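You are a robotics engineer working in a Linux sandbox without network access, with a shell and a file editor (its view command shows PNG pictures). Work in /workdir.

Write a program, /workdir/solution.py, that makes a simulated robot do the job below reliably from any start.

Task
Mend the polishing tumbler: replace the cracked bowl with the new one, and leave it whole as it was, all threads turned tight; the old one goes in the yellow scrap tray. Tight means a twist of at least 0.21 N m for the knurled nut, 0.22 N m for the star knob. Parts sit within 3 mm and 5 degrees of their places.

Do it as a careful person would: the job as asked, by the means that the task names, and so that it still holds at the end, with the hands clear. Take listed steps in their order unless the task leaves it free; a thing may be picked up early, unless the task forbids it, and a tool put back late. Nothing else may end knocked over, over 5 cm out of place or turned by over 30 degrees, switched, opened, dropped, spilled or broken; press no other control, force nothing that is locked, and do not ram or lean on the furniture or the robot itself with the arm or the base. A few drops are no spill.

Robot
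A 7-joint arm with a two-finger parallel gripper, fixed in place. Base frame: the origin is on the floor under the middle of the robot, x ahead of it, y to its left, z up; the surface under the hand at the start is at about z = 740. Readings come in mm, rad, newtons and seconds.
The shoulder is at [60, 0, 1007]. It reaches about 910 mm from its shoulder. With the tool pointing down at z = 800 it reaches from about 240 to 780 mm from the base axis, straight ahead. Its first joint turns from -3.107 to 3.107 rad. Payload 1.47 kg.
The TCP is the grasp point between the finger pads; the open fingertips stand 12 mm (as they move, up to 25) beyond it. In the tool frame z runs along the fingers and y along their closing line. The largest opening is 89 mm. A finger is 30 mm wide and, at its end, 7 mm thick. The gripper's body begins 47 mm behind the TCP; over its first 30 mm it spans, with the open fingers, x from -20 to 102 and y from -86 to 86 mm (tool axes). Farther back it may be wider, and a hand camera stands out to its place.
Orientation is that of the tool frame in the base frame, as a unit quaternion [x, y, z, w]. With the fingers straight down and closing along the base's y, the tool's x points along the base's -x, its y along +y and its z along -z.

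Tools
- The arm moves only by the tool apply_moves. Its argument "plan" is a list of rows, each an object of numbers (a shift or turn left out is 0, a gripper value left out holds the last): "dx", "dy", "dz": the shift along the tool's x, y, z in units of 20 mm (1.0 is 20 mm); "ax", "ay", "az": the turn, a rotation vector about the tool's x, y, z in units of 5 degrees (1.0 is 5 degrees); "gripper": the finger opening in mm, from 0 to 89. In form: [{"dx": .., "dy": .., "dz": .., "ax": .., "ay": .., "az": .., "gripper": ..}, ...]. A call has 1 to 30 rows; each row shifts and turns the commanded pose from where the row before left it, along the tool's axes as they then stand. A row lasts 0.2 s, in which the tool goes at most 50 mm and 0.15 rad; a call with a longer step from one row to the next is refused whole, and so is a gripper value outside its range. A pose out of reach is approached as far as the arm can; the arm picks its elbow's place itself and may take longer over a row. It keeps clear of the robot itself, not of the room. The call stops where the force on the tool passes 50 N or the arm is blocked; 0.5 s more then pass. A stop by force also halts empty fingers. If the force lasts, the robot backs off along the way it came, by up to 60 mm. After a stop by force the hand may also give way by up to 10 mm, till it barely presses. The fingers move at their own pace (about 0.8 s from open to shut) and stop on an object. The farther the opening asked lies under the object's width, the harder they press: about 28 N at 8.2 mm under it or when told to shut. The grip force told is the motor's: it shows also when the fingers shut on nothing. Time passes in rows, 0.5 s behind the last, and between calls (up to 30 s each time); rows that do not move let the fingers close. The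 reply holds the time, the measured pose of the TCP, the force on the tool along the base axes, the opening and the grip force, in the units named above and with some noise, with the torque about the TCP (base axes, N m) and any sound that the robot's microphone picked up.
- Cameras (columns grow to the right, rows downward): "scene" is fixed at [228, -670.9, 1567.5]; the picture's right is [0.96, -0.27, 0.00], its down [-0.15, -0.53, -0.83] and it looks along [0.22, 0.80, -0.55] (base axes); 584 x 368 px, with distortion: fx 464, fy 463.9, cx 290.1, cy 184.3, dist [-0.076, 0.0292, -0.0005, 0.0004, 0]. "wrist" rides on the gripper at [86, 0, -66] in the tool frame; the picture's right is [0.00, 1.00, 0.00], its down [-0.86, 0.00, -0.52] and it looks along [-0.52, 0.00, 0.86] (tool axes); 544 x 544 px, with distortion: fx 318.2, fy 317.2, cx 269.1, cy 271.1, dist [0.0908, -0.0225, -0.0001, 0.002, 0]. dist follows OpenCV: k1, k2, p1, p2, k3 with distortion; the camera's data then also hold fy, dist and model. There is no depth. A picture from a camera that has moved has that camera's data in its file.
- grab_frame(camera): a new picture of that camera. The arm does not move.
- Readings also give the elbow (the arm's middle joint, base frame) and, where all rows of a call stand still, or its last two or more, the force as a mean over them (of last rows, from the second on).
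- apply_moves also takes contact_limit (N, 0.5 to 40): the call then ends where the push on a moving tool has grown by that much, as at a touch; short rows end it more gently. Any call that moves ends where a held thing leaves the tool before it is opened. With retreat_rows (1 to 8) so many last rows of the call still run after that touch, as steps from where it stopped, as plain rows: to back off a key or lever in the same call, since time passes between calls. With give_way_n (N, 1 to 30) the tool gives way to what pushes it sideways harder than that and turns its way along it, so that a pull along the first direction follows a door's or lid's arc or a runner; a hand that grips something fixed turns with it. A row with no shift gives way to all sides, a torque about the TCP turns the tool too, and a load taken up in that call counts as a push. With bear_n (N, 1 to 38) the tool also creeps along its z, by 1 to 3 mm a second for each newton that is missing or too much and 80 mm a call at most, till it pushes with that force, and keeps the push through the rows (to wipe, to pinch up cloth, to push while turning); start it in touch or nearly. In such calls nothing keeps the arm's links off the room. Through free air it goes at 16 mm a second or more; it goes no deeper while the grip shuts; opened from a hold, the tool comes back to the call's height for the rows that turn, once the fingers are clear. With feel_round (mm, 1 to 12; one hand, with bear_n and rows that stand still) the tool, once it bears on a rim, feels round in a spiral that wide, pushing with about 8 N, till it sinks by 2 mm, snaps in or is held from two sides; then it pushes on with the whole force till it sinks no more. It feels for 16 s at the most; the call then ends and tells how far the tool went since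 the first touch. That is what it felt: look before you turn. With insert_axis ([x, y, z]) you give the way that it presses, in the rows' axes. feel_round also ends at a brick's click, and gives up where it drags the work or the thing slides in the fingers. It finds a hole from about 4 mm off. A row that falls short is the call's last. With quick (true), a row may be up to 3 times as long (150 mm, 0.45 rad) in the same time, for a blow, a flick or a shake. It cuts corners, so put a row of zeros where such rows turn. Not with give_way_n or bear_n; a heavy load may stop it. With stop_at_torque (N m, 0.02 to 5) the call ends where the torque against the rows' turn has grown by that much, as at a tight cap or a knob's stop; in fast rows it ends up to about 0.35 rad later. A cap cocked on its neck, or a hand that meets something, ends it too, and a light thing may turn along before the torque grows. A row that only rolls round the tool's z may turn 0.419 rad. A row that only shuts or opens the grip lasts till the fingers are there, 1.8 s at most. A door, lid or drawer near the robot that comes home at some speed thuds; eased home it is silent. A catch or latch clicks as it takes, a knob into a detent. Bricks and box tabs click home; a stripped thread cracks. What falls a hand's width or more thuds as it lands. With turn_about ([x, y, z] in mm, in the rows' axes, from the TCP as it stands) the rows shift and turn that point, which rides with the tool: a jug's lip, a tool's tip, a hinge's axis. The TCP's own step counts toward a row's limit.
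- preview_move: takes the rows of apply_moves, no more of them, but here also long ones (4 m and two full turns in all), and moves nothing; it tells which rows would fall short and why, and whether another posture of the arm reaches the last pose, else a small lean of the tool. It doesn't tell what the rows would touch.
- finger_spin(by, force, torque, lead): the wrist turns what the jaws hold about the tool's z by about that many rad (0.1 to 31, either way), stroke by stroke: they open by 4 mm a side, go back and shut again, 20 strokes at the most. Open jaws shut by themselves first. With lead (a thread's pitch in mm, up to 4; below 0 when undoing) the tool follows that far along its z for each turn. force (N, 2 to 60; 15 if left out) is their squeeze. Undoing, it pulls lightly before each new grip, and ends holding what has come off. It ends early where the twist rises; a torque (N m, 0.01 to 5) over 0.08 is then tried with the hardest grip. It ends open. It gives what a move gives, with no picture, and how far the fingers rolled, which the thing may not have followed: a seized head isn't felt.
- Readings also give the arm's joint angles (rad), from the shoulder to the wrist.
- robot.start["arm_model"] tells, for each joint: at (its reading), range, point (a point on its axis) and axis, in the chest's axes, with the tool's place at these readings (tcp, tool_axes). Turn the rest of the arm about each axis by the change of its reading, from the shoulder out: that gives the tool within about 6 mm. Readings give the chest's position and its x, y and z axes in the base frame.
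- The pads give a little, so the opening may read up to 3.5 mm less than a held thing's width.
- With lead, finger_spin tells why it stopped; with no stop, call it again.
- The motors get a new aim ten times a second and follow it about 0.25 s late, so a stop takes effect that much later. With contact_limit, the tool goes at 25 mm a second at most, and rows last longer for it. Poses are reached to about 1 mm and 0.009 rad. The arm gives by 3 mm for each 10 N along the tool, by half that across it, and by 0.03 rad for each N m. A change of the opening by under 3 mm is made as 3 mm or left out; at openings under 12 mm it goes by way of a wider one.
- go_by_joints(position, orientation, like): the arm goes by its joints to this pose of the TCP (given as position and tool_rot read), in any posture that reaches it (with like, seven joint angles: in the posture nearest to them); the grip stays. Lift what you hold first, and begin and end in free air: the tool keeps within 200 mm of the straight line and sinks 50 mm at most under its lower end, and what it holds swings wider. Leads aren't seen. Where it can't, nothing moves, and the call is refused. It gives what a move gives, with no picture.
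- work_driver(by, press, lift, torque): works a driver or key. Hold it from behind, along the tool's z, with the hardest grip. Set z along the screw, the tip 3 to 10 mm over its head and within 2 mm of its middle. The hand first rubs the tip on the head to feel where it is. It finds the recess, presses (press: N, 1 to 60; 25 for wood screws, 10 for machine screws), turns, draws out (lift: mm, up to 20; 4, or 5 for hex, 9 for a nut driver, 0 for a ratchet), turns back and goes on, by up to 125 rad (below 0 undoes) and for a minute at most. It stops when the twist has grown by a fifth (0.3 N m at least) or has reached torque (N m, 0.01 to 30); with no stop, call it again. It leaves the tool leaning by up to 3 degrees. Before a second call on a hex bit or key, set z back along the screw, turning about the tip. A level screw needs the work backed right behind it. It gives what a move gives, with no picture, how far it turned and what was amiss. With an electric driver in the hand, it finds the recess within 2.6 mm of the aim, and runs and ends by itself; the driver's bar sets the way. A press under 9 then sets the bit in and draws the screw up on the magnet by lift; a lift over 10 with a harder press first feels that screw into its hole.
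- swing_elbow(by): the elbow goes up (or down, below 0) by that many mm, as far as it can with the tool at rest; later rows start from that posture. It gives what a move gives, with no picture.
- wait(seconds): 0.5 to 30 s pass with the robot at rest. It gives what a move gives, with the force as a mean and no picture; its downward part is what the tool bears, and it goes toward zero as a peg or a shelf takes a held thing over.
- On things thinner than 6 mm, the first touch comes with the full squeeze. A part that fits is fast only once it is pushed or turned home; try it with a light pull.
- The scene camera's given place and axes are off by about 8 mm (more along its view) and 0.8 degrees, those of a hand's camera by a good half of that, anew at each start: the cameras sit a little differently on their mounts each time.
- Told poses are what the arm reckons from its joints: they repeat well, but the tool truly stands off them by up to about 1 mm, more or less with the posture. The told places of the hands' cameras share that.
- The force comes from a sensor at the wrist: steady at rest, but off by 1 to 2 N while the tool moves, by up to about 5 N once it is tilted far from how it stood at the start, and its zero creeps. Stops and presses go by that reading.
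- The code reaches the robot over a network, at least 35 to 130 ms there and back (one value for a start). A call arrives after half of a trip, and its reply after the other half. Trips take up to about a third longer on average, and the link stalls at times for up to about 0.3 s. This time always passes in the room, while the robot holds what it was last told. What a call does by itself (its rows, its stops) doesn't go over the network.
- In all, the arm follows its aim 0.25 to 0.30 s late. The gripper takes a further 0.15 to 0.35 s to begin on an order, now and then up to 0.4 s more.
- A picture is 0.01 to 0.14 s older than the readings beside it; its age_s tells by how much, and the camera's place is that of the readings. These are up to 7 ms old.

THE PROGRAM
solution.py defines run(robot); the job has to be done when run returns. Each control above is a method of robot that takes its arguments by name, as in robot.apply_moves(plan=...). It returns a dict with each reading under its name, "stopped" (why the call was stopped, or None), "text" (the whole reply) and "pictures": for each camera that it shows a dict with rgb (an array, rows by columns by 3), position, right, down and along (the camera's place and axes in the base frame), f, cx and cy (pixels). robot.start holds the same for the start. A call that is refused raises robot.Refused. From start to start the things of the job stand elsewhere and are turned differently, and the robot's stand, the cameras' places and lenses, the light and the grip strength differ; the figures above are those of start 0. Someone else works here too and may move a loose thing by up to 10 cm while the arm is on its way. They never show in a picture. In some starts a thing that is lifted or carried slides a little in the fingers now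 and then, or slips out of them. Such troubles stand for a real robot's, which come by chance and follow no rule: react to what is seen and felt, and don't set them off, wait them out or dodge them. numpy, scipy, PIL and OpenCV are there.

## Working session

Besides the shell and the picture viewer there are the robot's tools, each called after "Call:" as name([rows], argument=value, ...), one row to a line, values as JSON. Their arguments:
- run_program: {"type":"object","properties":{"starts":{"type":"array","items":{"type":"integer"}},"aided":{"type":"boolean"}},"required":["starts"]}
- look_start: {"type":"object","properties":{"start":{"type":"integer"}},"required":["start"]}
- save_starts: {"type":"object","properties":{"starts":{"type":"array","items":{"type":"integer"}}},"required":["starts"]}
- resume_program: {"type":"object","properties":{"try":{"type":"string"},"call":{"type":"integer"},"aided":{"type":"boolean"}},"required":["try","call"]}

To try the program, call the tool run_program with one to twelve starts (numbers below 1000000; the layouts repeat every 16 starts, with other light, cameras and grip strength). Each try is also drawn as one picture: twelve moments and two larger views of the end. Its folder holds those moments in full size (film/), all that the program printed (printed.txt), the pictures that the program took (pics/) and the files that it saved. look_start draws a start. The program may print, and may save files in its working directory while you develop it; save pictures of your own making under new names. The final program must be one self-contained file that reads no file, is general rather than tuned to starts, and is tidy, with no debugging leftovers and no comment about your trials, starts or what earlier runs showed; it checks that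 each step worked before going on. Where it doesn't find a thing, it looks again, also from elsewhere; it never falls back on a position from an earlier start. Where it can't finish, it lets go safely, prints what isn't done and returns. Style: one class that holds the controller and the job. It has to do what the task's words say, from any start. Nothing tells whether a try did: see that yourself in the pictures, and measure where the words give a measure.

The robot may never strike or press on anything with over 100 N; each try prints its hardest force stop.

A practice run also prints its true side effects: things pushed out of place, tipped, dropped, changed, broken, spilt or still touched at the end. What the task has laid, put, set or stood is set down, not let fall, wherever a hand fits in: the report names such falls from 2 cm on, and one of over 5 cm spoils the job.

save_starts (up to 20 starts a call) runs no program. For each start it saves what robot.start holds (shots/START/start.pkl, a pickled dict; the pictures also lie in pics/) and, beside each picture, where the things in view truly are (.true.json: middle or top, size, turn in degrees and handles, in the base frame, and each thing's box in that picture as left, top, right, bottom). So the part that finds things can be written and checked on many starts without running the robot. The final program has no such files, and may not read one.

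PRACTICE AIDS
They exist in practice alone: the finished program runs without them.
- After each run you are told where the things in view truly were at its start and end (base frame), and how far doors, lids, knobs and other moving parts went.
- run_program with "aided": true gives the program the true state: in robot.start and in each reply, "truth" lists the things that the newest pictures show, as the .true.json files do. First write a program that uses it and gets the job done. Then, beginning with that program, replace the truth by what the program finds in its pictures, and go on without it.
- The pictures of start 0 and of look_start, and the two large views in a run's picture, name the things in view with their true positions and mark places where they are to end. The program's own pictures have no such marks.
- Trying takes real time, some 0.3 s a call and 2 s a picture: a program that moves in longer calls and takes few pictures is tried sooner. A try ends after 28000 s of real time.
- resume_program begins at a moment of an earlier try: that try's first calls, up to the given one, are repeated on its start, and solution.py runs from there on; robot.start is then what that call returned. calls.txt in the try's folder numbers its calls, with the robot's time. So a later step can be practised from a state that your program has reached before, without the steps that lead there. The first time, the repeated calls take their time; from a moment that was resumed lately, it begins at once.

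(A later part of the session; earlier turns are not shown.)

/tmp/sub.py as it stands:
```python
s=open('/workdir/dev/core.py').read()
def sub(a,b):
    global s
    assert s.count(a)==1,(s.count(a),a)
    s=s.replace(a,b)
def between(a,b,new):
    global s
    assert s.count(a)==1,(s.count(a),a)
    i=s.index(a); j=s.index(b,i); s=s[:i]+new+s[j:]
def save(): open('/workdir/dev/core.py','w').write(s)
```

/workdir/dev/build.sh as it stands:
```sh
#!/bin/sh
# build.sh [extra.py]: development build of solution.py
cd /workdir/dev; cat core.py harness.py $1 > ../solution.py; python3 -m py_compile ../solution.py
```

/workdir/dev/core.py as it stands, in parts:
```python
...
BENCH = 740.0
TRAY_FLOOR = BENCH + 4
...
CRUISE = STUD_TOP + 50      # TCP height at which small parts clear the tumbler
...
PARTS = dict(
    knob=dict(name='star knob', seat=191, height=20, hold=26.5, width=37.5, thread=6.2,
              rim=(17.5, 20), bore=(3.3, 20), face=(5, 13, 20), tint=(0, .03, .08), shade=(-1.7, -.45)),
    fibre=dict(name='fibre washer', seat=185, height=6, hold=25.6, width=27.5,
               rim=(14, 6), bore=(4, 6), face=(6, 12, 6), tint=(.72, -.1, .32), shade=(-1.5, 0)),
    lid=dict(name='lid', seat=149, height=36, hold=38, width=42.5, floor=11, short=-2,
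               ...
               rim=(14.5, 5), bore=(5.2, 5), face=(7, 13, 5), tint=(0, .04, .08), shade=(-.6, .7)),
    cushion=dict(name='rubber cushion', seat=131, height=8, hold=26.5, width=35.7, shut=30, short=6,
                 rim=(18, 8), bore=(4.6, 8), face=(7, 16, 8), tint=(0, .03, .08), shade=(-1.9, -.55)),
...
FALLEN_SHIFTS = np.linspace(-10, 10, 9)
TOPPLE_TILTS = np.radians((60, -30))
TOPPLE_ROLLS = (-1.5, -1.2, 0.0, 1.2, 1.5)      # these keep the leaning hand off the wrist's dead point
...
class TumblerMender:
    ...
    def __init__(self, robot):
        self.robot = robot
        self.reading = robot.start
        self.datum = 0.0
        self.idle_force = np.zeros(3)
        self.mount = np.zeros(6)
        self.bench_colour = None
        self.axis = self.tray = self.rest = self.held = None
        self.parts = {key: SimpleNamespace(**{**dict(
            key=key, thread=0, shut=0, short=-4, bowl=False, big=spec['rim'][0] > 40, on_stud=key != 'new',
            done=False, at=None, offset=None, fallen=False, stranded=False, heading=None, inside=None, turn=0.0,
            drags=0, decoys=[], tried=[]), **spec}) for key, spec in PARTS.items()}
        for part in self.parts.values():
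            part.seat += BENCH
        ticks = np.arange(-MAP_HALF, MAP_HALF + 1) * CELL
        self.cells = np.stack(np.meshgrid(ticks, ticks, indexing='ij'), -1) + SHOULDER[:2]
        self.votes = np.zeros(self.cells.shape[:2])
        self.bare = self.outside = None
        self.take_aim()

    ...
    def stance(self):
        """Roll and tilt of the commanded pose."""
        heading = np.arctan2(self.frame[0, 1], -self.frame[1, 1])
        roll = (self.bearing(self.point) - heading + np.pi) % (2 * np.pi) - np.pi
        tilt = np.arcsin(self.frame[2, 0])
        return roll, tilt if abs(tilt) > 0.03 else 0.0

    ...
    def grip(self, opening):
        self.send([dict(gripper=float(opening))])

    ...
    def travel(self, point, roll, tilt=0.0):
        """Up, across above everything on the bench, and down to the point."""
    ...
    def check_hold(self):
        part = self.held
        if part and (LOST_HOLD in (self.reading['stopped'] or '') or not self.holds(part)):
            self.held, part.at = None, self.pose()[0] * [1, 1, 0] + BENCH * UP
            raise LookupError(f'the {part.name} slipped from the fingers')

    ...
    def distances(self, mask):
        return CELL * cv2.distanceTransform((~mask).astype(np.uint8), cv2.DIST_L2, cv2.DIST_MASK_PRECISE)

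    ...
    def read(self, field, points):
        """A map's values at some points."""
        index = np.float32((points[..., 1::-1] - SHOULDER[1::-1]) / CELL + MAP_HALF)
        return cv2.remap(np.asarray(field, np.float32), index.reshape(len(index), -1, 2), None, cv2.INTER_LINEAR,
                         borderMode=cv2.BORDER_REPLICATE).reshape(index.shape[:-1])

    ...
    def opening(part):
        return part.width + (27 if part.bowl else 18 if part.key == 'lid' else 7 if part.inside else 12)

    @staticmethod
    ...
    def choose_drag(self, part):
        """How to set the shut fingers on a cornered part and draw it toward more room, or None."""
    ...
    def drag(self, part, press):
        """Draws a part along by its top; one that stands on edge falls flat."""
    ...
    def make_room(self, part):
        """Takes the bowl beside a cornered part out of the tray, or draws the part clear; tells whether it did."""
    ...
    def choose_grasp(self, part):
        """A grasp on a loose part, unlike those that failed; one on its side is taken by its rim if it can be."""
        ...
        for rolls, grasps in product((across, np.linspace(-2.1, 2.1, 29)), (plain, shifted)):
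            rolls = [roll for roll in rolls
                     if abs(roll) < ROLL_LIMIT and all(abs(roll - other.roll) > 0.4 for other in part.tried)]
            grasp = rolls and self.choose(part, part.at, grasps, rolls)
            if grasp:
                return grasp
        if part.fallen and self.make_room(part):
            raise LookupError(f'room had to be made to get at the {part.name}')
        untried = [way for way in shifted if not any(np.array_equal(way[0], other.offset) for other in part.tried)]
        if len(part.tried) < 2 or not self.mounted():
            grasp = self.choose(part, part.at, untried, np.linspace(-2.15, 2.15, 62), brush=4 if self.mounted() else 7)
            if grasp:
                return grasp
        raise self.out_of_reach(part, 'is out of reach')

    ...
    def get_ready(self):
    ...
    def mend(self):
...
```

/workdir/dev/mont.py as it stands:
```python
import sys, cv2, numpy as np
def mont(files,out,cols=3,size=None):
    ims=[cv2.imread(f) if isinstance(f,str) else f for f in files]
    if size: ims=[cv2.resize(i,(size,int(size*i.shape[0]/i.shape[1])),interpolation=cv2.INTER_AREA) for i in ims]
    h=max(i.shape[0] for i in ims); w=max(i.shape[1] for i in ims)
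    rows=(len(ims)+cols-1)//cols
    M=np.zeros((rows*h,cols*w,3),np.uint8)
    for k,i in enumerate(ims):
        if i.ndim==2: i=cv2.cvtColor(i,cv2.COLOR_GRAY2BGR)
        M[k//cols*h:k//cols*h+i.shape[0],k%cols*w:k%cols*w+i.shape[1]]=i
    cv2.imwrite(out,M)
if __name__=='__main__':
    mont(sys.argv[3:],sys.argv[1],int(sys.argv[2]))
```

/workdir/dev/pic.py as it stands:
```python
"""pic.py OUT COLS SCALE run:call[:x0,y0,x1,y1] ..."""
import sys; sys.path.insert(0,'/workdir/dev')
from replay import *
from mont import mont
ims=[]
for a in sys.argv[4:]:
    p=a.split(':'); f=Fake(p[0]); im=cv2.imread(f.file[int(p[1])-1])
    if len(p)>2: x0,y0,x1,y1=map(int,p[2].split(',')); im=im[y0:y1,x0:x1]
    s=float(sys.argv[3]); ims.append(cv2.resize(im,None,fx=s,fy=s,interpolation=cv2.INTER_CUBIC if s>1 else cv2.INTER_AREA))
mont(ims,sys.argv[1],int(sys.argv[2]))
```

Call:
resume_program(try="065_start215", call=290, aided=true)

```text
start 215: the program ran to its end; ended at 1001 s after 191 calls; force stops 0; side effects: none; picture: runs/068_start215/film.png
truly, at the start (base frame, mm): tumbler base middle [418.0, 422.0, 843.0], turned -113.0 degrees; new bowl middle [371.0, 622.0, 775.0], turned -80.0 degrees; tumbler lid middle [418.0, 422.0, 907.0], turned -113.0 degrees; red fibre washer middle [418.0, 422.0, 928.0], turned -113.0 degrees; star knob middle [418.0, 422.0, 941.0], turned -113.0 degrees; cracked bowl middle [418.0, 422.0, 860.0], turned -113.0 degrees; yellow scrap tray top [498.0, 195.0, 744.0], turned 90.0 degrees
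truly, at the end (base frame, mm): tumbler base middle [418.0, 422.0, 843.0], turned -113.0 degrees; new bowl middle [419.0, 422.0, 860.0], turned -179.0 degrees; tumbler lid middle [419.0, 423.0, 907.0], turned -88.0 degrees; red fibre washer middle [419.0, 422.0, 928.0], turned 100.0 degrees; star knob middle [418.0, 422.0, 941.0], turned -113.0 degrees; cracked bowl middle [498.0, 194.0, 779.0], turned -38.0 degrees; yellow scrap tray top [498.0, 195.0, 744.0], turned 90.0 degrees; ribbed washer rest middle [338.0, 210.0, 746.0], turned -90.0 degrees; yellow scrap tray middle [498.0, 195.0, 752.0], turned -90.0 degrees; tumbler leaflet middle [766.0, 393.0, 873.0], turned -79.0 degrees
room had to be made to get at the fibre washer; trying again
room had to be made to get at the fibre washer; trying again
the star knob is not where it was; trying again
The tumbler is mended.
t 1000.6 calls 191
```

```bash
cd /workdir/dev; grep -n -E "^==|^!!|choose_drag|search|patch|touch_top|topple|set_upright" ../runs/068_start215/trace.txt | cut -c1-260 | head -60; grep -n "pic" ../runs/068_start215/trace.txt | awk '{print $2}' | tr '\n' ' '
```

```text
1:== transfer (fibre,put_on)
13: patch (view,fibre,[416.55, 422.34, 925.0],17.00) -> None 
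15: patch (view,fibre,[416.55, 422.34, 900.0],65) -> None 
20: patch (view,fibre,[400.0, 330.0, 740.0],150) -> {foot=[405.69, 239.53, 740.0] score=0.83 heading=3.03} 
25: patch (view,fibre,[405.69, 239.53, 744.0],25) -> {foot=[405.6, 242.56, 744.0] score=0.79 heading=-3.12} 
28: search (fibre) -> None 
34:== transfer (old,lay_aside)
56:!! pick_up: LookupError('room had to be made to get at the fibre washer')
68: patch (view,fibre,[416.55, 422.34, 925.0],17.00) -> None 
70: patch (view,fibre,[416.55, 422.34, 900.0],65) -> None 
75: patch (view,fibre,[405.6, 242.56, 740.0],150) -> {foot=[404.93, 242.49, 740.0] score=0.79 heading=3.12} 
80: patch (view,fibre,[404.93, 242.49, 744.0],25) -> {foot=[405.34, 242.54, 744.0] score=0.77 heading=-3.14} 
82: search (fibre) -> None 
89: choose_drag (fibre) -> {score=27.00 foot=[405.34, 242.54, 744.0] point=[405.34, 242.54, 796.0] room=8.00 roll=0.00 tilt=0.00 offset=[0.0, 0.0, -52.0] drag=[48.0, 0.0, 0.0]} 
101:!! pick_up: LookupError('room had to be made to get at the fibre washer')
113: patch (view,fibre,[416.55, 422.34, 925.0],17.00) -> None 
115: patch (view,fibre,[416.55, 422.34, 900.0],65) -> None 
120: patch (view,fibre,[405.34, 242.54, 740.0],150) -> {foot=[423.3, 243.09, 740.0] score=0.78 heading=None} 
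125: patch (view,fibre,[423.85, 243.12, 744.0],25) -> {foot=[423.2, 242.75, 744.0] score=0.77 heading=None} 
127: search (fibre) -> None 
153: set_upright (fibre) -> None 
179:== transfer (old,scrap)
206:== transfer (knob,put_on)
213:!! pick_up: LookupError('the star knob is not where it was')
225: patch (view,knob,[416.55, 422.34, 925.0],17.00) -> None 
227: patch (view,knob,[416.55, 422.34, 900.0],65) -> None 
232: patch (view,knob,[559.0, 473.0, 740.0],150) -> {foot=[570.65, 382.92, 740.0] score=0.68 heading=None} 
237: patch (view,knob,[569.62, 379.26, 740.0],25) -> {foot=[571.29, 378.08, 740.0] score=0.73 heading=None} 
238: search (knob) -> None 
262: touch_top (knob,[306.0, 606.0, 740.0]) -> 0.50 
263: set_upright (knob) -> None 
310: touch_top (knob,[417.21, 422.68, 931.0]) -> 0.10 
#4 #7 #10 #13 #17 #24 pick_up: #33 #36 #39 #42 pick_up: #56 #59 #62 #65 #68 #75 #80 #88 #95 #101 #104 #111 #119 #122 pick_up: #126 #129 #132 #135 #138 #145 #156 #163 
```

View /workdir/runs/068_start215/film.png

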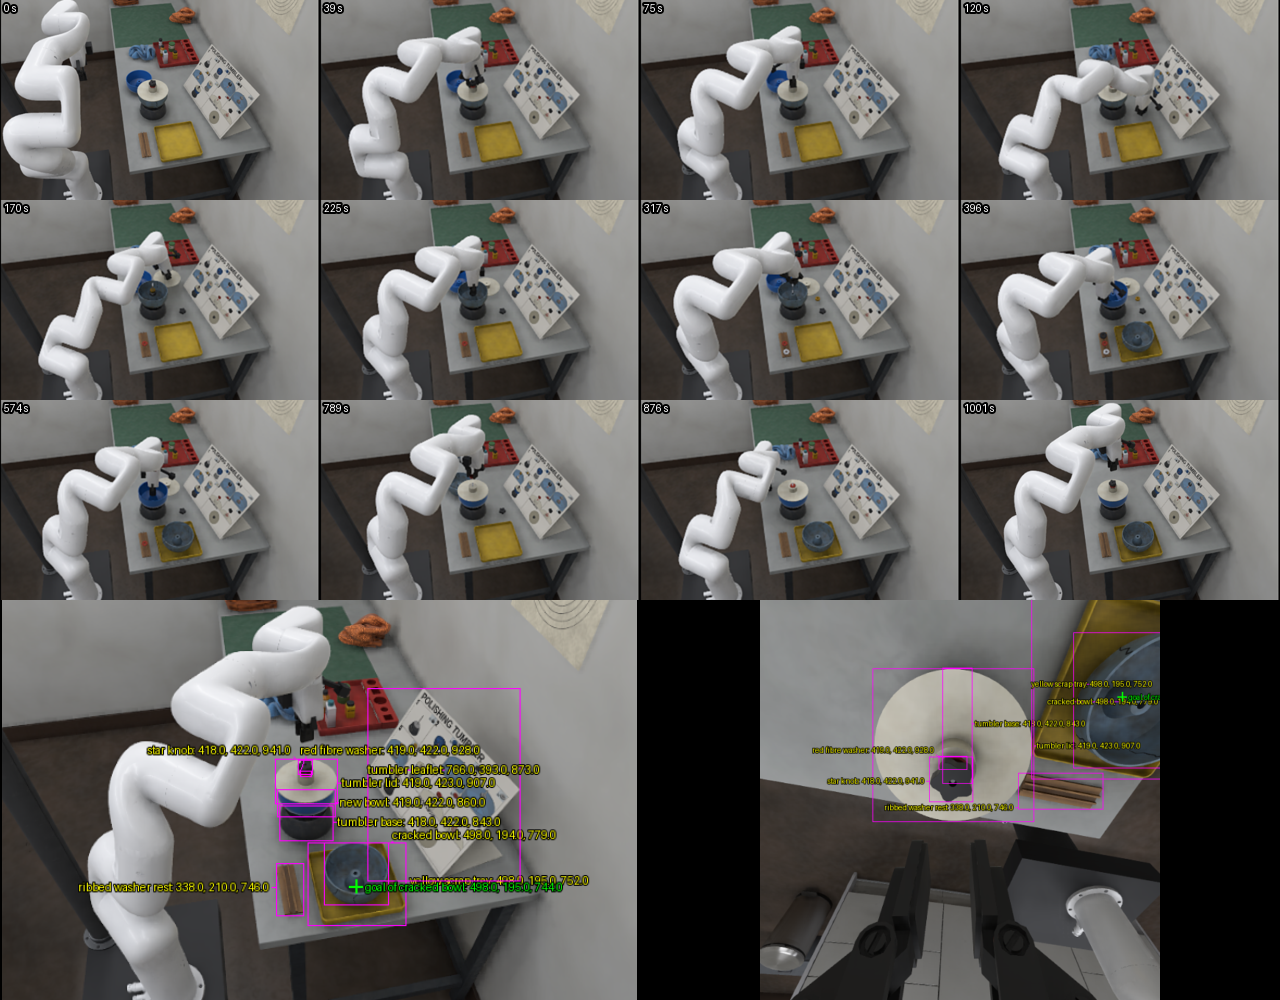

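```bash
cd /workdir/dev; cat > x_tray.py <<'EOF'

def job(m):
    """practice only: opens the fingers over the tray's margin, and once beside the tumbler"""
    spy=m.robot
    m.get_ready()
    rng=np.random.default_rng(int(m.axis[0]*1000+m.axis[1]*10))
    small=list(rng.permutation(['knob','fibre','nut','steel','cushion']))
    plan={(small[0],True):'tray',(small[1],True):'tray',(small[2],bool(rng.random()<0.5)):'near'}
    phase=[False]; transfer0=m.transfer; carry0=m.carry
    def transfer(part,deliver):
        phase[0]=deliver.__name__=='put_on'
        return transfer0(part,deliver)
    def carry(point,roll,tilt):
        p=m.held; how=plan.pop((p.key,phase[0]),None)
        if how:
            if how=='tray':
                a=m.tray.along; b=np.array([-a[1],a[0]]); u=rng.choice([-1,1],2)*rng.uniform(68,79,2)
                at=np.append(m.tray.centre+u[0]*a+u[1]*b,BENCH+110)
            else:
                for _ in range(50):
                    a=rng.uniform(-np.pi,np.pi); at=np.append(m.axis+rng.uniform(98,108)*np.array([np.cos(a),np.sin(a)]),CRUISE-15)
                    if m.read(m.distances(m.outside),at[None])[0]>60: break
            m.travel(at,0.0,m.stance()[1])
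            print(f'DROP {p.key} {how} {"on" if phase[0] else "off"} #{len(spy.calls)}'); m.grip(m.opening(p)); m.check_hold()
        return carry0(point,roll,tilt)
    m.transfer=transfer; m.carry=carry
    m.get_ready=lambda:None
    m.mend()
EOF
./build.sh x_tray.py; awk 'length>120' core.py
```

```text
(no output)
```

Call:
run_program(starts=[108,109,110,111,112,113], aided=true)

```text
start 108: the program ran to its end; ended at 1361 s after 702 calls; force stops 0; side effects: none; picture: runs/069_start108/film.png
truly, at the start (base frame, mm): tumbler base middle [332.0, 422.0, 843.0], turned -78.0 degrees; new bowl middle [399.0, 629.0, 775.0], turned -81.0 degrees; tumbler lid middle [332.0, 422.0, 907.0], turned -78.0 degrees; red fibre washer middle [332.0, 422.0, 928.0], turned -78.0 degrees; star knob middle [332.0, 422.0, 941.0], turned -78.0 degrees; cracked bowl middle [332.0, 422.0, 860.0], turned -78.0 degrees; yellow scrap tray top [448.0, 195.0, 744.0], turned 90.0 degrees; yellow scrap tray middle [448.0, 195.0, 752.0], turned -90.0 degrees; ribbed washer rest middle [288.0, 210.0, 746.0], turned -90.0 degrees
truly, at the end (base frame, mm): tumbler base middle [333.0, 422.0, 843.0], turned -78.0 degrees; new bowl middle [333.0, 423.0, 860.0], turned -160.0 degrees; tumbler lid middle [333.0, 423.0, 907.0], turned -78.0 degrees; red fibre washer middle [333.0, 422.0, 928.0], turned -78.0 degrees; star knob middle [333.0, 422.0, 941.0], turned -37.0 degrees; cracked bowl middle [541.0, 86.0, 779.0], turned -22.0 degrees; yellow scrap tray top [540.0, 85.0, 744.0], turned 79.0 degrees
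DROP cushion tray on #186
the rubber cushion slipped from the fingers; trying again
room had to be made to get at the rubber cushion; trying again
room had to be made to get at the rubber cushion; trying again
room had to be made to get at the rubber cushion; trying again
room had to be made to get at the rubber cushion; trying again
room had to be made to get at the rubber cushion; trying again
the rubber cushion slipped from the fingers; trying again
the steel washer slipped from the fingers; trying again
DROP nut near on #432
the knurled nut slipped from the fingers; trying again
DROP knob tray on #584
the star knob slipped from the fingers; trying again
room had to be made to get at the star knob; trying again
The tumbler is mended.
t 1360.8 calls 702

start 109: the program ran to its end; ended at 877 s after 504 calls; force stops 0; side effects: none; picture: runs/069_start109/film.png
truly, at the start (base frame, mm): tumbler base middle [329.0, 477.0, 843.0], turned -82.0 degrees; new bowl middle [454.0, 664.0, 775.0], turned -84.0 degrees; tumbler lid middle [329.0, 477.0, 907.0], turned -82.0 degrees; red fibre washer middle [329.0, 477.0, 928.0], turned -82.0 degrees; star knob middle [329.0, 477.0, 941.0], turned -82.0 degrees; cracked bowl middle [329.0, 477.0, 860.0], turned -82.0 degrees; yellow scrap tray top [428.0, 262.0, 744.0], turned 90.0 degrees
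truly, at the end (base frame, mm): tumbler base middle [329.0, 477.0, 843.0], turned -82.0 degrees; new bowl middle [329.0, 477.0, 860.0], turned -97.0 degrees; rubber cushion middle [401.0, 288.0, 748.0], turned 88.0 degrees; thick steel washer middle [289.0, 215.0, 755.0], turned -47.0 degrees; tumbler lid middle [510.0, 480.0, 758.0], turned -96.0 degrees; red fibre washer middle [288.0, 263.0, 756.0], turned 27.0 degrees; knurled nut middle [592.0, 307.0, 748.0], turned -31.0 degrees; star knob middle [581.0, 378.0, 750.0], turned -7.0 degrees; cracked bowl middle [302.0, 684.0, 775.0], turned -2.0 degrees; yellow scrap tray top [467.0, 215.0, 744.0], turned 85.0 degrees; yellow scrap tray middle [467.0, 215.0, 752.0], turned -95.0 degrees; ribbed washer rest middle [288.0, 260.0, 746.0], turned -90.0 degrees; tumbler leaflet middle [736.0, 449.0, 873.0], turned -76.0 degrees
the cracked bowl slipped from the fingers; trying again
DROP cushion tray on #201
the rubber cushion slipped from the fingers; trying again
room had to be made to get at the rubber cushion; trying again
room had to be made to get at the rubber cushion; trying again
room had to be made to get at the rubber cushion; trying again
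the hand was stopped on its way to the rubber cushion; trying again
the hand was stopped on its way to the rubber cushion; trying again
the hand was stopped on its way to the rubber cushion; trying again
the hand was stopped on its way to the rubber cushion; trying again
the hand was stopped on its way to the rubber cushion; trying again
the hand was stopped on its way to the rubber cushion; trying again
the hand was stopped on its way to the rubber cushion; trying again
the hand was stopped on its way to the rubber cushion; trying again
the hand was stopped on its way to the rubber cushion; trying again
room had to be made to get at the rubber cushion; trying again
the hand was stopped on its way to the rubber cushion; trying again
Stopped: the rubber cushion could not be moved. Not done: scrap the cracked bowl, fit the rubber cushion, fit the steel washer, fit the knurled nut, fit the lid, fit the fibre washer, fit the star knob.
t 876.8 calls 504

start 110: the program ran to its end; ended at 1388 s after 719 calls; force stops 0; side effects: none; picture: runs/069_start110/film.png
truly, at the start (base frame, mm): tumbler base middle [431.0, 420.0, 843.0], turned -97.0 degrees; new bowl middle [494.0, 644.0, 775.0], turned -87.0 degrees; tumbler lid middle [431.0, 420.0, 907.0], turned -97.0 degrees; red fibre washer middle [431.0, 420.0, 928.0], turned -97.0 degrees; star knob middle [431.0, 420.0, 941.0], turned -97.0 degrees; cracked bowl middle [431.0, 420.0, 860.0], turned -97.0 degrees; yellow scrap tray top [490.0, 209.0, 744.0], turned 89.0 degrees; ribbed washer rest middle [338.0, 210.0, 746.0], turned -90.0 degrees; yellow scrap tray middle [490.0, 209.0, 752.0], turned -91.0 degrees; tumbler leaflet middle [776.0, 413.0, 873.0], turned -85.0 degrees
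truly, at the end (base frame, mm): tumbler base middle [431.0, 421.0, 843.0], turned -97.0 degrees; new bowl middle [432.0, 421.0, 860.0], turned 125.0 degrees; tumbler lid middle [432.0, 420.0, 907.0], turned -97.0 degrees; red fibre washer middle [431.0, 421.0, 928.0], turned -104.0 degrees; star knob middle [431.0, 421.0, 941.0], turned 19.0 degrees; cracked bowl middle [491.0, 210.0, 779.0], turned -131.0 degrees; yellow scrap tray top [490.0, 209.0, 744.0], turned 89.0 degrees
DROP steel near on #202
the steel washer slipped from the fingers; trying again
the steel washer is out of reach; stripping the stud to get at it
room had to be made to get at the steel washer; trying again
DROP nut tray on #382
the knurled nut slipped from the fingers; trying again
room had to be made to get at the knurled nut; trying again
DROP knob tray on #579
the star knob slipped from the fingers; trying again
room had to be made to get at the star knob; trying again
room had to be made to get at the star knob; trying again
The tumbler is mended.
t 1387.8 calls 719

start 111: the program ran to its end; ended at 1378 s after 770 calls; force stops 0; side effects: none; picture: runs/069_start111/film.png
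truly, at the start (base frame, mm): tumbler base middle [424.0, 310.0, 843.0], turned -64.0 degrees; new bowl middle [401.0, 549.0, 775.0], turned -94.0 degrees; tumbler lid middle [424.0, 310.0, 907.0], turned -64.0 degrees; red fibre washer middle [424.0, 310.0, 928.0], turned -64.0 degrees; star knob middle [424.0, 310.0, 941.0], turned -64.0 degrees; cracked bowl middle [424.0, 310.0, 860.0], turned -64.0 degrees; yellow scrap tray top [548.0, 95.0, 744.0], turned 90.0 degrees; ribbed washer rest middle [388.0, 110.0, 746.0], turned -90.0 degrees; yellow scrap tray middle [548.0, 95.0, 752.0], turned -90.0 degrees
truly, at the end (base frame, mm): tumbler base middle [424.0, 310.0, 843.0], turned -64.0 degrees; new bowl middle [390.0, 534.0, 775.0], turned -93.0 degrees; rubber cushion middle [655.0, 294.0, 744.0], turned -36.0 degrees; thick steel washer middle [534.0, 522.0, 742.0], turned 69.0 degrees; tumbler lid middle [583.0, 413.0, 758.0], turned -69.0 degrees; red fibre washer middle [487.0, 474.0, 743.0], turned -121.0 degrees; knurled nut middle [744.0, 484.0, 748.0], turned -65.0 degrees; star knob middle [595.0, 271.0, 750.0], turned -65.0 degrees; cracked bowl middle [503.0, 139.0, 779.0], turned -161.0 degrees; tumbler leaflet middle [817.0, 259.0, 873.0], turned -104.0 degrees; bore cleaner bottle middle [622.0, 724.0, 790.0], turned -90.0 degrees; grease pot middle [696.0, 756.0, 772.0], turned -90.0 degrees; yellow scrap tray middle [505.0, 138.0, 752.0], turned -88.0 degrees
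the fibre washer slipped from the fingers; trying again
DROP cushion tray on #208
the rubber cushion slipped from the fingers; trying again
room had to be made to get at the rubber cushion; trying again
room had to be made to get at the rubber cushion; trying again
room had to be made to get at the rubber cushion; trying again
room had to be made to get at the rubber cushion; trying again
DROP steel tray on #379
the steel washer slipped from the fingers; trying again
room had to be made to get at the steel washer; trying again
room had to be made to get at the steel washer; trying again
DROP nut near on #502
the knurled nut slipped from the fingers; trying again
room had to be made to get at the knurled nut; trying again
the knurled nut is out of reach; stripping the stud to get at it
the knurled nut is out of reach; trying again
the knurled nut is out of reach; trying again
the knurled nut is out of reach; trying again
the knurled nut is out of reach; trying again
the knurled nut is out of reach; trying again
the knurled nut is out of reach; trying again
the knurled nut is out of reach; trying again
the knurled nut is out of reach; trying again
the knurled nut is out of reach; trying again
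the knurled nut is out of reach; trying again
the knurled nut is out of reach; trying again
the knurled nut is out of reach; trying again
the knurled nut is out of reach; trying again
the knurled nut is out of reach; trying again
the knurled nut is out of reach; trying again
Stopped: the knurled nut could not be moved. Not done: fit the new bowl, fit the rubber cushion, fit the steel washer, fit the knurled nut, fit the lid, fit the fibre washer, fit the star knob.
t 1378.2 calls 770

start 112: the program ran to its end; ended at 1388 s after 729 calls; force stops 0; side effects: none; picture: runs/069_start112/film.png
truly, at the start (base frame, mm): tumbler base middle [509.0, 336.0, 843.0], turned -91.0 degrees; new bowl middle [489.0, 541.0, 775.0], turned -52.0 degrees; tumbler lid middle [509.0, 336.0, 907.0], turned -91.0 degrees; red fibre washer middle [509.0, 336.0, 928.0], turned -91.0 degrees; star knob middle [509.0, 336.0, 941.0], turned -91.0 degrees; cracked bowl middle [509.0, 336.0, 860.0], turned -91.0 degrees; yellow scrap tray top [560.0, 126.0, 744.0], turned 92.0 degrees; yellow scrap tray middle [560.0, 126.0, 752.0], turned -88.0 degrees; ribbed washer rest middle [388.0, 110.0, 746.0], turned -90.0 degrees; tumbler leaflet middle [799.0, 307.0, 873.0], turned -86.0 degrees
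truly, at the end (base frame, mm): tumbler base middle [509.0, 336.0, 843.0], turned -91.0 degrees; new bowl middle [509.0, 337.0, 860.0], turned -151.0 degrees; tumbler lid middle [509.0, 336.0, 907.0], turned -26.0 degrees; red fibre washer middle [509.0, 336.0, 928.0], turned -88.0 degrees; star knob middle [509.0, 336.0, 941.0], turned -180.0 degrees; cracked bowl middle [563.0, 126.0, 779.0], turned -80.0 degrees; yellow scrap tray top [561.0, 126.0, 744.0], turned 92.0 degrees
DROP steel near on #203
the steel washer slipped from the fingers; trying again
the steel washer is out of reach; stripping the stud to get at it
DROP nut tray on #362
the knurled nut slipped from the fingers; trying again
room had to be made to get at the knurled nut; trying again
room had to be made to get at the knurled nut; trying again
room had to be made to get at the knurled nut; trying again
room had to be made to get at the knurled nut; trying again
DROP knob tray on #590
the star knob slipped from the fingers; trying again
room had to be made to get at the star knob; trying again
room had to be made to get at the star knob; trying again
The tumbler is mended.
t 1388.1 calls 729

start 113: the program ran to its end; ended at 775 s after 412 calls; force stops 0; side effects: none; picture: runs/069_start113/film.png
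truly, at the start (base frame, mm): tumbler base middle [635.0, 314.0, 843.0], turned -122.0 degrees; new bowl middle [478.0, 546.0, 775.0], turned -110.0 degrees; tumbler lid middle [635.0, 314.0, 907.0], turned -122.0 degrees; red fibre washer middle [635.0, 314.0, 928.0], turned -122.0 degrees; star knob middle [635.0, 314.0, 941.0], turned -122.0 degrees; cracked bowl middle [635.0, 314.0, 860.0], turned -122.0 degrees; yellow scrap tray top [598.0, 95.0, 744.0], turned 90.0 degrees; ribbed washer rest middle [438.0, 110.0, 746.0], turned -90.0 degrees; yellow scrap tray middle [598.0, 95.0, 752.0], turned -90.0 degrees
truly, at the end (base frame, mm): 
DROP cushion tray on #187
the rubber cushion slipped from the fingers; trying again
room had to be made to get at the rubber cushion; trying again
room had to be made to get at the rubber cushion; trying again
room had to be made to get at the rubber cushion; trying again
DROP nut tray on #351
the knurled nut slipped from the fingers; trying again
room had to be made to get at the knurled nut; trying again
Stopped: there is no room for the knurled nut. Not done: scrap the cracked bowl, fit the knurled nut, fit the lid, fit the fibre washer, fit the star knob.
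t 775.2 calls 412
```

```bash
cd /workdir/dev; cat truth.py | head -20; for r in 108 109 111 113; do echo "--- $r"; grep -E "choose_drag|find_box|^== transfer \(old" ../runs/069_start$r/trace.txt | sed -E 's/score=[-0-9.]+ //; s/point=\[[^]]*\] //; s/offset=\[[^]]*\] //; s/\(\(view.*-> /-> /; s/size=.*//' | cut -c1-150 | head -24; done
```

```text
import pickle,sys
run,name,a,b=sys.argv[1:5]
d=pickle.load(open(f'/workdir/runs/{run}/calls.pkl','rb')); last=None
for n in range(int(a),int(b)+1):
    r=d['calls'][n-1][2]
    if isinstance(r,str): continue
    for t in r.get('truth') or []:
        if name in t['name'] and 'centre' in t and (t['centre'],t['tilt'])!=last: last=(t['centre'],t['tilt']); print(n,d['calls'][n-1][0][:5],r.get('position'),t['centre'],t['yaw'],t['tilt'],t['foot_top_z'])
--- 108
 find_box -> {centre=[448.82, 194.68] along=[0.01, -1.0] 
 find_box -> {centre=[448.0, 195.5] along=[0.0, 1.0] 
 find_box -> {centre=[288.5, 210.0] along=[0.0, 1.0] 
== transfer (old,scrap)
 find_box -> None 
 find_box -> {centre=[448.0, 195.5] along=[0.0, 1.0] 
== transfer (old,lay_aside)
 find_box -> {centre=[448.0, 195.0] along=[1.0, 0.0] 
 choose_drag (cushion) -> {foot=[371.11, 270.97, 744.0] room=9.99 roll=0.75 tilt=0.17 drag=[33.94, -33.94, 0.0]} 
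 find_box -> {centre=[472.0, 164.72] along=[0.06, 1.0] 
 choose_drag (cushion) -> {foot=[400.56, 243.13, 744.0] room=11.77 roll=0.60 tilt=0.17 drag=[33.94, -33.94, 0.0]} 
 find_box -> {centre=[501.1, 133.1] along=[0.1, 0.99] 
 choose_drag (cushion) -> {foot=[433.27, 211.48, 744.0] room=13.71 roll=0.60 tilt=0.17 drag=[24.75, -24.75, 0.0]} 
 find_box -> {centre=[523.01, 110.08] along=[0.12, 0.99] 
 choose_drag (cushion) -> {foot=[457.05, 187.97, 744.0] room=9.72 roll=-1.05 tilt=0.00 drag=[24.75, -24.75, 0.0]} 
 find_box -> {centre=[540.67, 84.06] along=[0.19, 0.98] 
== transfer (old,scrap)
 find_box -> None 
 find_box -> None 
== transfer (old,lay_aside)
 find_box -> {centre=[540.67, 85.33] along=[0.98, -0.19] 
== transfer (old,scrap)
 find_box -> None 
--- 109
 find_box -> {centre=[423.61, 262.56] along=[1.0, -0.01] 
 find_box -> {centre=[430.71, 263.41] along=[1.0, -0.01] 
 find_box -> {centre=[288.5, 263.0] along=[0.0, 1.0] 
== transfer (old,scrap)
 find_box -> None 
 find_box -> None 
== transfer (old,lay_aside)
 find_box -> {centre=[429.35, 262.24] along=[1.0, -0.01] 
 choose_drag (cushion) -> {foot=[356.26, 336.27, 744.0] room=5.26 roll=0.00 tilt=0.00 drag=[24.75, -24.75, 0.0]} 
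 find_box -> {centre=[446.38, 241.5] along=[0.04, 1.0] 
 choose_drag (cushion) -> {foot=[376.32, 317.96, 744.0] room=11.93 roll=0.75 tilt=0.17 drag=[24.75, -24.75, 0.0]} 
 find_box -> None 
 find_box -> None 
 find_box -> None 
 find_box -> None 
 find_box -> None 
 find_box -> None 
 find_box -> None 
 find_box -> None 
 find_box -> None 
 find_box -> None 
 choose_drag (cushion) -> {foot=[400.98, 296.99, 744.0] room=23.31 roll=0.00 tilt=0.00 drag=[-0.0, -22.0, 0.0]} 
 find_box -> None 
--- 111
 find_box -> {centre=[543.5, 91.0] along=[0.0, 1.0] 
 find_box -> {centre=[549.0, 93.5] along=[1.0, 0.0] 
 find_box -> {centre=[388.94, 108.02] along=[0.01, -1.0] 
== transfer (old,scrap)
 find_box -> None 
 find_box -> None 
== transfer (old,lay_aside)
 find_box -> {centre=[548.0, 94.0] along=[1.0, 0.0] 
 choose_drag (cushion) -> {foot=[620.87, 21.51, 744.0] room=13.12 roll=0.75 tilt=-0.17 drag=[-24.75, 24.75, 0.0]} 
 find_box -> {centre=[532.56, 109.62] along=[1.0, 0.02] 
 choose_drag (cushion) -> {foot=[603.22, 39.73, 744.0] room=9.39 roll=0.15 tilt=0.00 drag=[-24.75, 24.75, 0.0]} 
 find_box -> {centre=[510.04, 130.76] along=[1.0, 0.03] 
 choose_drag (cushion) -> {foot=[581.36, 63.52, 744.0] room=10.15 roll=0.15 tilt=0.00 drag=[-24.75, 24.75, 0.0]} 
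 find_box -> {centre=[503.23, 138.83] along=[1.0, 0.04] 
== transfer (old,scrap)
 find_box -> None 
 find_box -> None 
== transfer (old,lay_aside)
 find_box -> {centre=[503.29, 138.78] along=[1.0, 0.03] 
 choose_drag (steel) -> {foot=[578.22, 72.2, 744.0] room=10.19 roll=-1.50 tilt=0.00 drag=[-24.75, 24.75, 0.0]} 
 find_box -> {centre=[503.16, 138.54] along=[1.0, 0.04] 
== transfer (old,scrap)
 find_box -> None 
 choose_drag (nut) -> {foot=[731.99, 465.99, 740.0] room=3.23 roll=-0.30 tilt=0.49 drag=[-21.25, 5.69, 0.0]} 
--- 113
 find_box -> {centre=[601.5, 97.5] along=[0.0, 1.0] 
 find_box -> {centre=[599.5, 94.0] along=[1.0, 0.0] 
 find_box -> {centre=[439.5, 110.0] along=[0.0, 1.0] 
== transfer (old,scrap)
 find_box -> None 
 find_box -> None 
== transfer (old,lay_aside)
 find_box -> {centre=[598.5, 95.5] along=[1.0, 0.0] 
 choose_drag (cushion) -> {foot=[675.19, 22.58, 744.0] room=12.37 roll=0.00 tilt=-0.17 drag=[-33.94, 33.94, 0.0]} 
 find_box -> {centre=[571.6, 118.18] along=[1.0, 0.04] 
 choose_drag (cushion) -> {foot=[648.27, 52.26, 744.0] room=10.39 roll=-1.50 tilt=0.00 drag=[-33.94, 33.94, 0.0]} 
 find_box -> {centre=[551.48, 136.19] along=[1.0, 0.06] 
== transfer (old,scrap)
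 find_box -> None 
 find_box -> None 
== transfer (old,lay_aside)
 find_box -> {centre=[551.86, 135.53] along=[1.0, 0.06] 
```

```bash
cd /workdir/dev; python3 - <<'EOF'
exec(open('/tmp/sub.py').read())
between("    def make_room(self, part):","    def choose_grasp(self, part):",'''    def make_room(self, part):
        """Takes the bowl beside a cornered part out of the tray, or draws the part clear; tells whether it did.

        Rubber is not drawn in the tray: it would take the tray along.
        """
        old, in_tray = self.parts['old'], part.at[2] == TRAY_FLOOR
        if in_tray and old.done:
            self.transfer(old, self.lay_aside)
            return True
        slides = part.key != 'cushion' if in_tray else part.at[2] == BENCH
        press = slides and part.drags < 4 and self.choose_drag(part)
        if press:
            self.drag(part, press)
        return bool(press)

''')
save()
EOF
grep -n -E "^== transfer|^!!|search" ../runs/069_start108/trace.txt | sed -n 9,20p | cut -c1-120; grep -n -B3 "room had to be made" ../runs/069_start108/trace.txt | head -5 | cut -c1-160;  grep -n -B3 "room had to be made" ../runs/069_start109/trace.txt | head -5 | cut -c1-160; grep -n -B3 "room had to be made" ../runs/069_start111/trace.txt | head -5 | cut -c1-160; grep -n -B3 "room had to be made" ../runs/069_start113/trace.txt | head -5 | cut -c1-160
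```

```text
290:== transfer (cushion,put_on)
304:!! put_on: LookupError('the rubber cushion slipped from the fingers')
329: search (cushion) -> None 
333:== transfer (old,lay_aside)
355:!! pick_up: LookupError('room had to be made to get at the rubber cushion')
379: search (cushion) -> None 
395:!! pick_up: LookupError('room had to be made to get at the rubber cushion')
419: search (cushion) -> None 
435:!! pick_up: LookupError('room had to be made to get at the rubber cushion')
459: search (cushion) -> None 
475:!! pick_up: LookupError('room had to be made to get at the rubber cushion')
499: search (cushion) -> None 
352- feel (810.94) -> True err [-0.05, -0.18, 0.0]
353-  #215 apply2  t460.7 p[383.5, 585.1, 820.7] F[-0.4, 0.1, -0.1] Tz0.01 g32.1 j7 -0.3  
354-  #216 apply2  t461.8 p[383.6, 585.0, 865.7] F[-0.3, -0.2, -0.7] Tz0.02 g32.1 j7 -0.297  
355:!! pick_up: LookupError('room had to be made to get at the rubber cushion')
--
375- feel (807.81) -> True err [1.32, 0.81, 0.0]
376-  #230 apply2  t489.3 p[355.0, 633.8, 816.6] F[0.3, 0.0, 0.2] Tz0.0 g32.0 j7 0.396  
377-  #231 apply2  t490.2 p[354.0, 634.0, 861.0] F[-0.1, -0.3, -0.5] Tz0.0 g32.0 j7 0.389  
378:!! pick_up: LookupError('room had to be made to get at the rubber cushion')
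--
388- feel (807.28) -> True err [0.07, -0.03, 0.0]
389-  #237 apply2  t485.8 p[431.9, 474.8, 816.5] F[-0.4, -0.2, -0.6] Tz0.0 g32.0 j7 0.522  
390-  #238 apply2  t486.9 p[431.8, 474.4, 861.1] F[-0.4, -0.2, 0.1] Tz0.0 g32.0 j7 0.497  
391:!! pick_up: LookupError('room had to be made to get at the rubber cushion')
--
353- feel (806.29) -> True err [-0.18, -0.04, 0.0]
354-  #216 apply2  t462.5 p[519.4, 459.5, 816.4] F[-0.2, 0.1, 0.3] Tz-0.01 g31.9 j7 0.072  
355-  #217 apply2  t463.5 p[519.0, 458.9, 860.6] F[-0.5, 0.0, -0.4] Tz-0.01 g31.9 j7 0.065  
356:!! pick_up: LookupError('room had to be made to get at the rubber cushion')
--
```

```bash
cd /workdir/dev; python3 mkres.py 069_start108 216 "P['cushion'].fallen=True; m.transfer(P['cushion'],m.put_on); m.transfer(P['old'],m.scrap); return" 2>&1 | tail -2 | cut -c1-200; python3 -m py_compile ../solution.py && echo ok
```

```text
at 216: apply_moves
ok
```

Call:
resume_program(try="069_start108", call=216, aided=true)

```text
start 108: the program ran to its end; ended at 511 s after 32 calls; force stops 0; side effects: none; picture: runs/070_start108/film.png
truly, at the start (base frame, mm): tumbler base middle [332.0, 422.0, 843.0], turned -78.0 degrees; new bowl middle [399.0, 629.0, 775.0], turned -81.0 degrees; tumbler lid middle [332.0, 422.0, 907.0], turned -78.0 degrees; red fibre washer middle [332.0, 422.0, 928.0], turned -78.0 degrees; star knob middle [332.0, 422.0, 941.0], turned -78.0 degrees; cracked bowl middle [332.0, 422.0, 860.0], turned -78.0 degrees; yellow scrap tray top [448.0, 195.0, 744.0], turned 90.0 degrees; yellow scrap tray middle [448.0, 195.0, 752.0], turned -90.0 degrees; ribbed washer rest middle [288.0, 210.0, 746.0], turned -90.0 degrees
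truly, at the end (base frame, mm): tumbler base middle [333.0, 422.0, 843.0], turned -78.0 degrees; new bowl middle [333.0, 422.0, 860.0], turned -160.0 degrees; rubber cushion middle [371.0, 271.0, 748.0], turned 91.0 degrees; thick steel washer middle [289.0, 162.0, 755.0], turned -48.0 degrees; tumbler lid middle [504.0, 480.0, 758.0], turned -88.0 degrees; red fibre washer middle [290.0, 210.0, 756.0], turned -93.0 degrees; knurled nut middle [557.0, 367.0, 748.0], turned -7.0 degrees; star knob middle [487.0, 342.0, 750.0], turned -87.0 degrees; cracked bowl middle [449.0, 195.0, 779.0], turned -34.0 degrees; yellow scrap tray top [448.0, 195.0, 744.0], turned 90.0 degrees
the rubber cushion is out of reach; stripping the stud to get at it
t 511.1 calls 32
```

```bash
cd /workdir/dev; python3 - <<'EOF'
exec(open('/tmp/sub.py').read())
sub("""        return part.width + (27 if part.bowl else 18 if part.key == 'lid' else 7 if part.inside else 12)
""","""        cramped = part.inside or part.fallen and part.rubber
        return part.width + (27 if part.bowl else 18 if part.key == 'lid' else 7 if cramped else 12)
""")
sub("width=35.7, shut=30, short=6,","width=35.7, shut=30, short=6, rubber=True,")
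sub("""            key=key, thread=0, shut=0, short=-4, bowl=False, big=spec['rim'][0] > 40, on_stud=key != 'new',
            done=False, at=None, offset=None, fallen=False, stranded=False, heading=None, inside=None, turn=0.0,
            drags=0, decoys=[], tried=[]), **spec}) for key, spec in PARTS.items()}""",
"""            key=key, thread=0, shut=0, short=-4, bowl=False, rubber=False, big=spec['rim'][0] > 40,
            on_stud=key != 'new', done=False, at=None, offset=None, fallen=False, stranded=False, heading=None,
            inside=None, turn=0.0, drags=0, decoys=[], tried=[]), **spec}) for key, spec in PARTS.items()}""")
sub("slides = part.key != 'cushion' if in_tray else part.at[2] == BENCH","slides = not part.rubber if in_tray else part.at[2] == BENCH")
sub("""        untried = [way for way in shifted if not""","""        if part.rubber and part.fallen:
            shifted += [(np.array([shift, 0, -part.hold]), 0.0) for shift in RUBBER_SHIFTS]
        untried = [way for way in shifted if not""")
sub("""TOPPLE_TILTS = ""","""RUBBER_SHIFTS = (-20, -17, 17, 20)              # rubber holds even when pinched short of its middle
TOPPLE_TILTS = """)
save()
EOF
awk 'length>120' core.py
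python3 mkres.py 069_start108 216 "P['cushion'].fallen=True; m.transfer(P['cushion'],m.put_on); m.transfer(P['old'],m.scrap); return" 2>&1 | tail -2 | cut -c1-200
```

```text
(no output)
```

Call:
resume_program(try="069_start108", call=216, aided=true)

```text
start 108: the program ran to its end; ended at 549 s after 55 calls; force stops 0; side effects: none; picture: runs/071_start108/film.png
truly, at the start (base frame, mm): tumbler base middle [332.0, 422.0, 843.0], turned -78.0 degrees; new bowl middle [399.0, 629.0, 775.0], turned -81.0 degrees; tumbler lid middle [332.0, 422.0, 907.0], turned -78.0 degrees; red fibre washer middle [332.0, 422.0, 928.0], turned -78.0 degrees; star knob middle [332.0, 422.0, 941.0], turned -78.0 degrees; cracked bowl middle [332.0, 422.0, 860.0], turned -78.0 degrees; yellow scrap tray top [448.0, 195.0, 744.0], turned 90.0 degrees; yellow scrap tray middle [448.0, 195.0, 752.0], turned -90.0 degrees; ribbed washer rest middle [288.0, 210.0, 746.0], turned -90.0 degrees
truly, at the end (base frame, mm): tumbler base middle [333.0, 422.0, 843.0], turned -78.0 degrees; new bowl middle [333.0, 422.0, 860.0], turned -160.0 degrees; rubber cushion middle [362.0, 280.0, 748.0], turned 88.0 degrees; thick steel washer middle [289.0, 162.0, 755.0], turned -48.0 degrees; tumbler lid middle [504.0, 480.0, 758.0], turned -88.0 degrees; red fibre washer middle [290.0, 210.0, 756.0], turned -93.0 degrees; knurled nut middle [557.0, 367.0, 748.0], turned -7.0 degrees; star knob middle [487.0, 342.0, 750.0], turned -87.0 degrees; cracked bowl middle [442.0, 203.0, 779.0], turned -29.0 degrees; yellow scrap tray top [442.0, 201.0, 744.0], turned 90.0 degrees
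the rubber cushion was missed; trying again
the rubber cushion is out of reach; stripping the stud to get at it
t 548.6 calls 55
```

```bash
cd /workdir/dev; grep -v -E "^ (spot|patch)|-> None *$" ../runs/071_start108/trace.txt | sed -n 16,50p | cut -c1-210; python3 truth.py 071_start108 cushion 1 50; python3 pic.py /tmp/a.png 3 0.8 071_start108:13 071_start108:17 071_start108:33 2>&1 | tail -1
```

```text
  #14 apply1  t476.6 p[323.6, 229.6, 1016.1] F[-0.6, 0.0, -0.1] Tz-0.02 g42.4 j7 0.068  
 choose (cushion,[370.99, 271.0, 744.0],(([-10.0, 0.0, -26.5],0.00),([-7.5, 0. -> {score=6.52 foot=[370.99, 271.0, 744.0] point=[385.26, 256.99, 770.5] room=1.66 roll=1.45 tilt=0.00 offset=[-20.0, 0.0, -26.5] d
  #15 apply15  t482.3 p[385.9, 257.2, 995.9] F[-0.4, 0.1, -0.3] Tz0.02 g42.4 j7 1.422  
  #16 apply4 {'contact_limit': 4.0} t488.8 p[385.6, 257.6, 850.7] F[-0.1, -0.2, -0.4] Tz0.01 g42.4 j7 1.445  
  #17 pic
  #18 apply1  t489.8 p[386.1, 256.5, 848.6] F[-0.1, -0.2, -0.3] Tz0.01 g42.4 j7 1.443  
  #19 go_by0  t490.7 p[386.0, 256.6, 848.7] F[-0.3, -0.1, -0.2] Tz0.01 g42.4 j7 1.443  
  #20 apply2 {'contact_limit': 4.0} t494.4 p[385.2, 256.4, 771.4] F[-0.1, -0.3, -0.2] Tz0.01 g42.4 j7 1.487  
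  #21 apply1  t496.7 p[385.3, 256.6, 771.3] F[-0.6, -0.1, -0.4] Tz0.0 g30.0 j7 1.491 stopped in row 1: the held thing left the tool; the commande 
  #22 apply1  t497.9 p[385.2, 256.5, 771.3] F[-0.1, -0.5, -0.4] Tz-0.01 g0.0 j7 1.491  
  #23 apply1  t499.4 p[385.2, 256.5, 771.2] F[-0.4, -0.1, -0.3] Tz0.0 g43.2 j7 1.491  
!! pick_up: LookupError('the rubber cushion was missed')
  #24 apply1  t500.2 p[385.2, 256.5, 771.2] F[-0.3, -0.3, -0.3] Tz0.0 g43.2 j7 1.491  
  #25 apply18  t504.4 p[297.6, 368.3, 1015.9] F[-0.4, -0.4, -0.1] Tz-0.01 g43.2 j7 -0.075  
  #26 apply1  t506.1 p[298.0, 368.4, 1015.9] F[-0.5, -0.1, -0.4] Tz-0.03 g88.8 j7 -0.075  
  #27 pic
  #28 apply1  t507.1 p[298.0, 368.4, 1015.9] F[-0.6, -0.1, -0.3] Tz-0.02 g88.8 j7 -0.075  
  #29 apply1  t507.9 p[298.0, 368.4, 1015.9] F[-0.8, -0.1, -0.5] Tz-0.03 g88.8 j7 -0.075  
  #30 pic
  #31 apply4  t509.6 p[323.9, 228.5, 1016.2] F[-0.3, -0.4, -0.4] Tz0.0 g88.8 j7 -0.037  
  #32 apply1  t510.5 p[323.8, 229.0, 1016.1] F[-0.3, -0.1, -0.5] Tz-0.01 g88.8 j7 -0.035  
  #33 pic
  #34 apply1  t511.7 p[316.0, 236.7, 1016.0] F[-0.5, -0.4, -0.2] Tz-0.01 g88.8 j7 -0.042  
  #35 apply1  t512.6 p[316.2, 236.6, 1016.1] F[-0.6, -0.2, -0.2] Tz-0.03 g88.8 j7 -0.042  
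  #36 pic
 find_box ((view),{'size': (200, 200), 'z': 764.0, 'tint': (0.17, -0.9, 0.37), ' -> {centre=[441.5, 201.5] along=[0.0, 1.0] size=(200,200) error=0.00} 
  #37 apply1  t514.7 p[316.2, 236.6, 1016.1] F[-0.3, -0.2, -0.2] Tz-0.01 g43.2 j7 -0.042  
!! pick_up: LookupError('the rubber cushion is out of reach')
== transfer (old,scrap)
  #38 apply1  t518.0 p[316.2, 236.6, 1016.1] F[-0.6, -0.1, -0.1] Tz-0.03 g32.1 j7 -0.042  
 choose (old,[312.0, 600.0, 740.0],(([0.0, 73.0, -76.0],0.00),([0.0, -73.0, -7 -> {score=41.00 foot=[312.0, 600.0, 740.0] point=[241.95, 620.54, 816.0] room=63.75 roll=0.00 tilt=0.00 offset=[0.0, -73.0, -76.0] 
  #39 apply14  t521.8 p[241.9, 620.4, 897.2] F[-0.3, 0.0, 0.0] Tz0.0 g32.1 j7 0.117  
  #40 pic
  #41 apply1  t522.8 p[242.5, 619.6, 894.1] F[-0.2, -0.4, -0.5] Tz0.0 g32.1 j7 0.115  
  #42 go_by0  t523.6 p[242.5, 619.7, 894.3] F[-0.3, -0.5, -0.5] Tz0.01 g32.1 j7 0.117  
4 grab_ None [371.0, 271.0, 748.0] 91.0 0 [744.0, 752.0]
21 apply [385.3, 256.6, 771.3] [366.0, 276.0, 748.0] 92.0 0 [744.0, 752.0]
22 apply [385.2, 256.5, 771.3] [362.0, 280.0, 748.0] 88.0 0 [744.0, 752.0]
```

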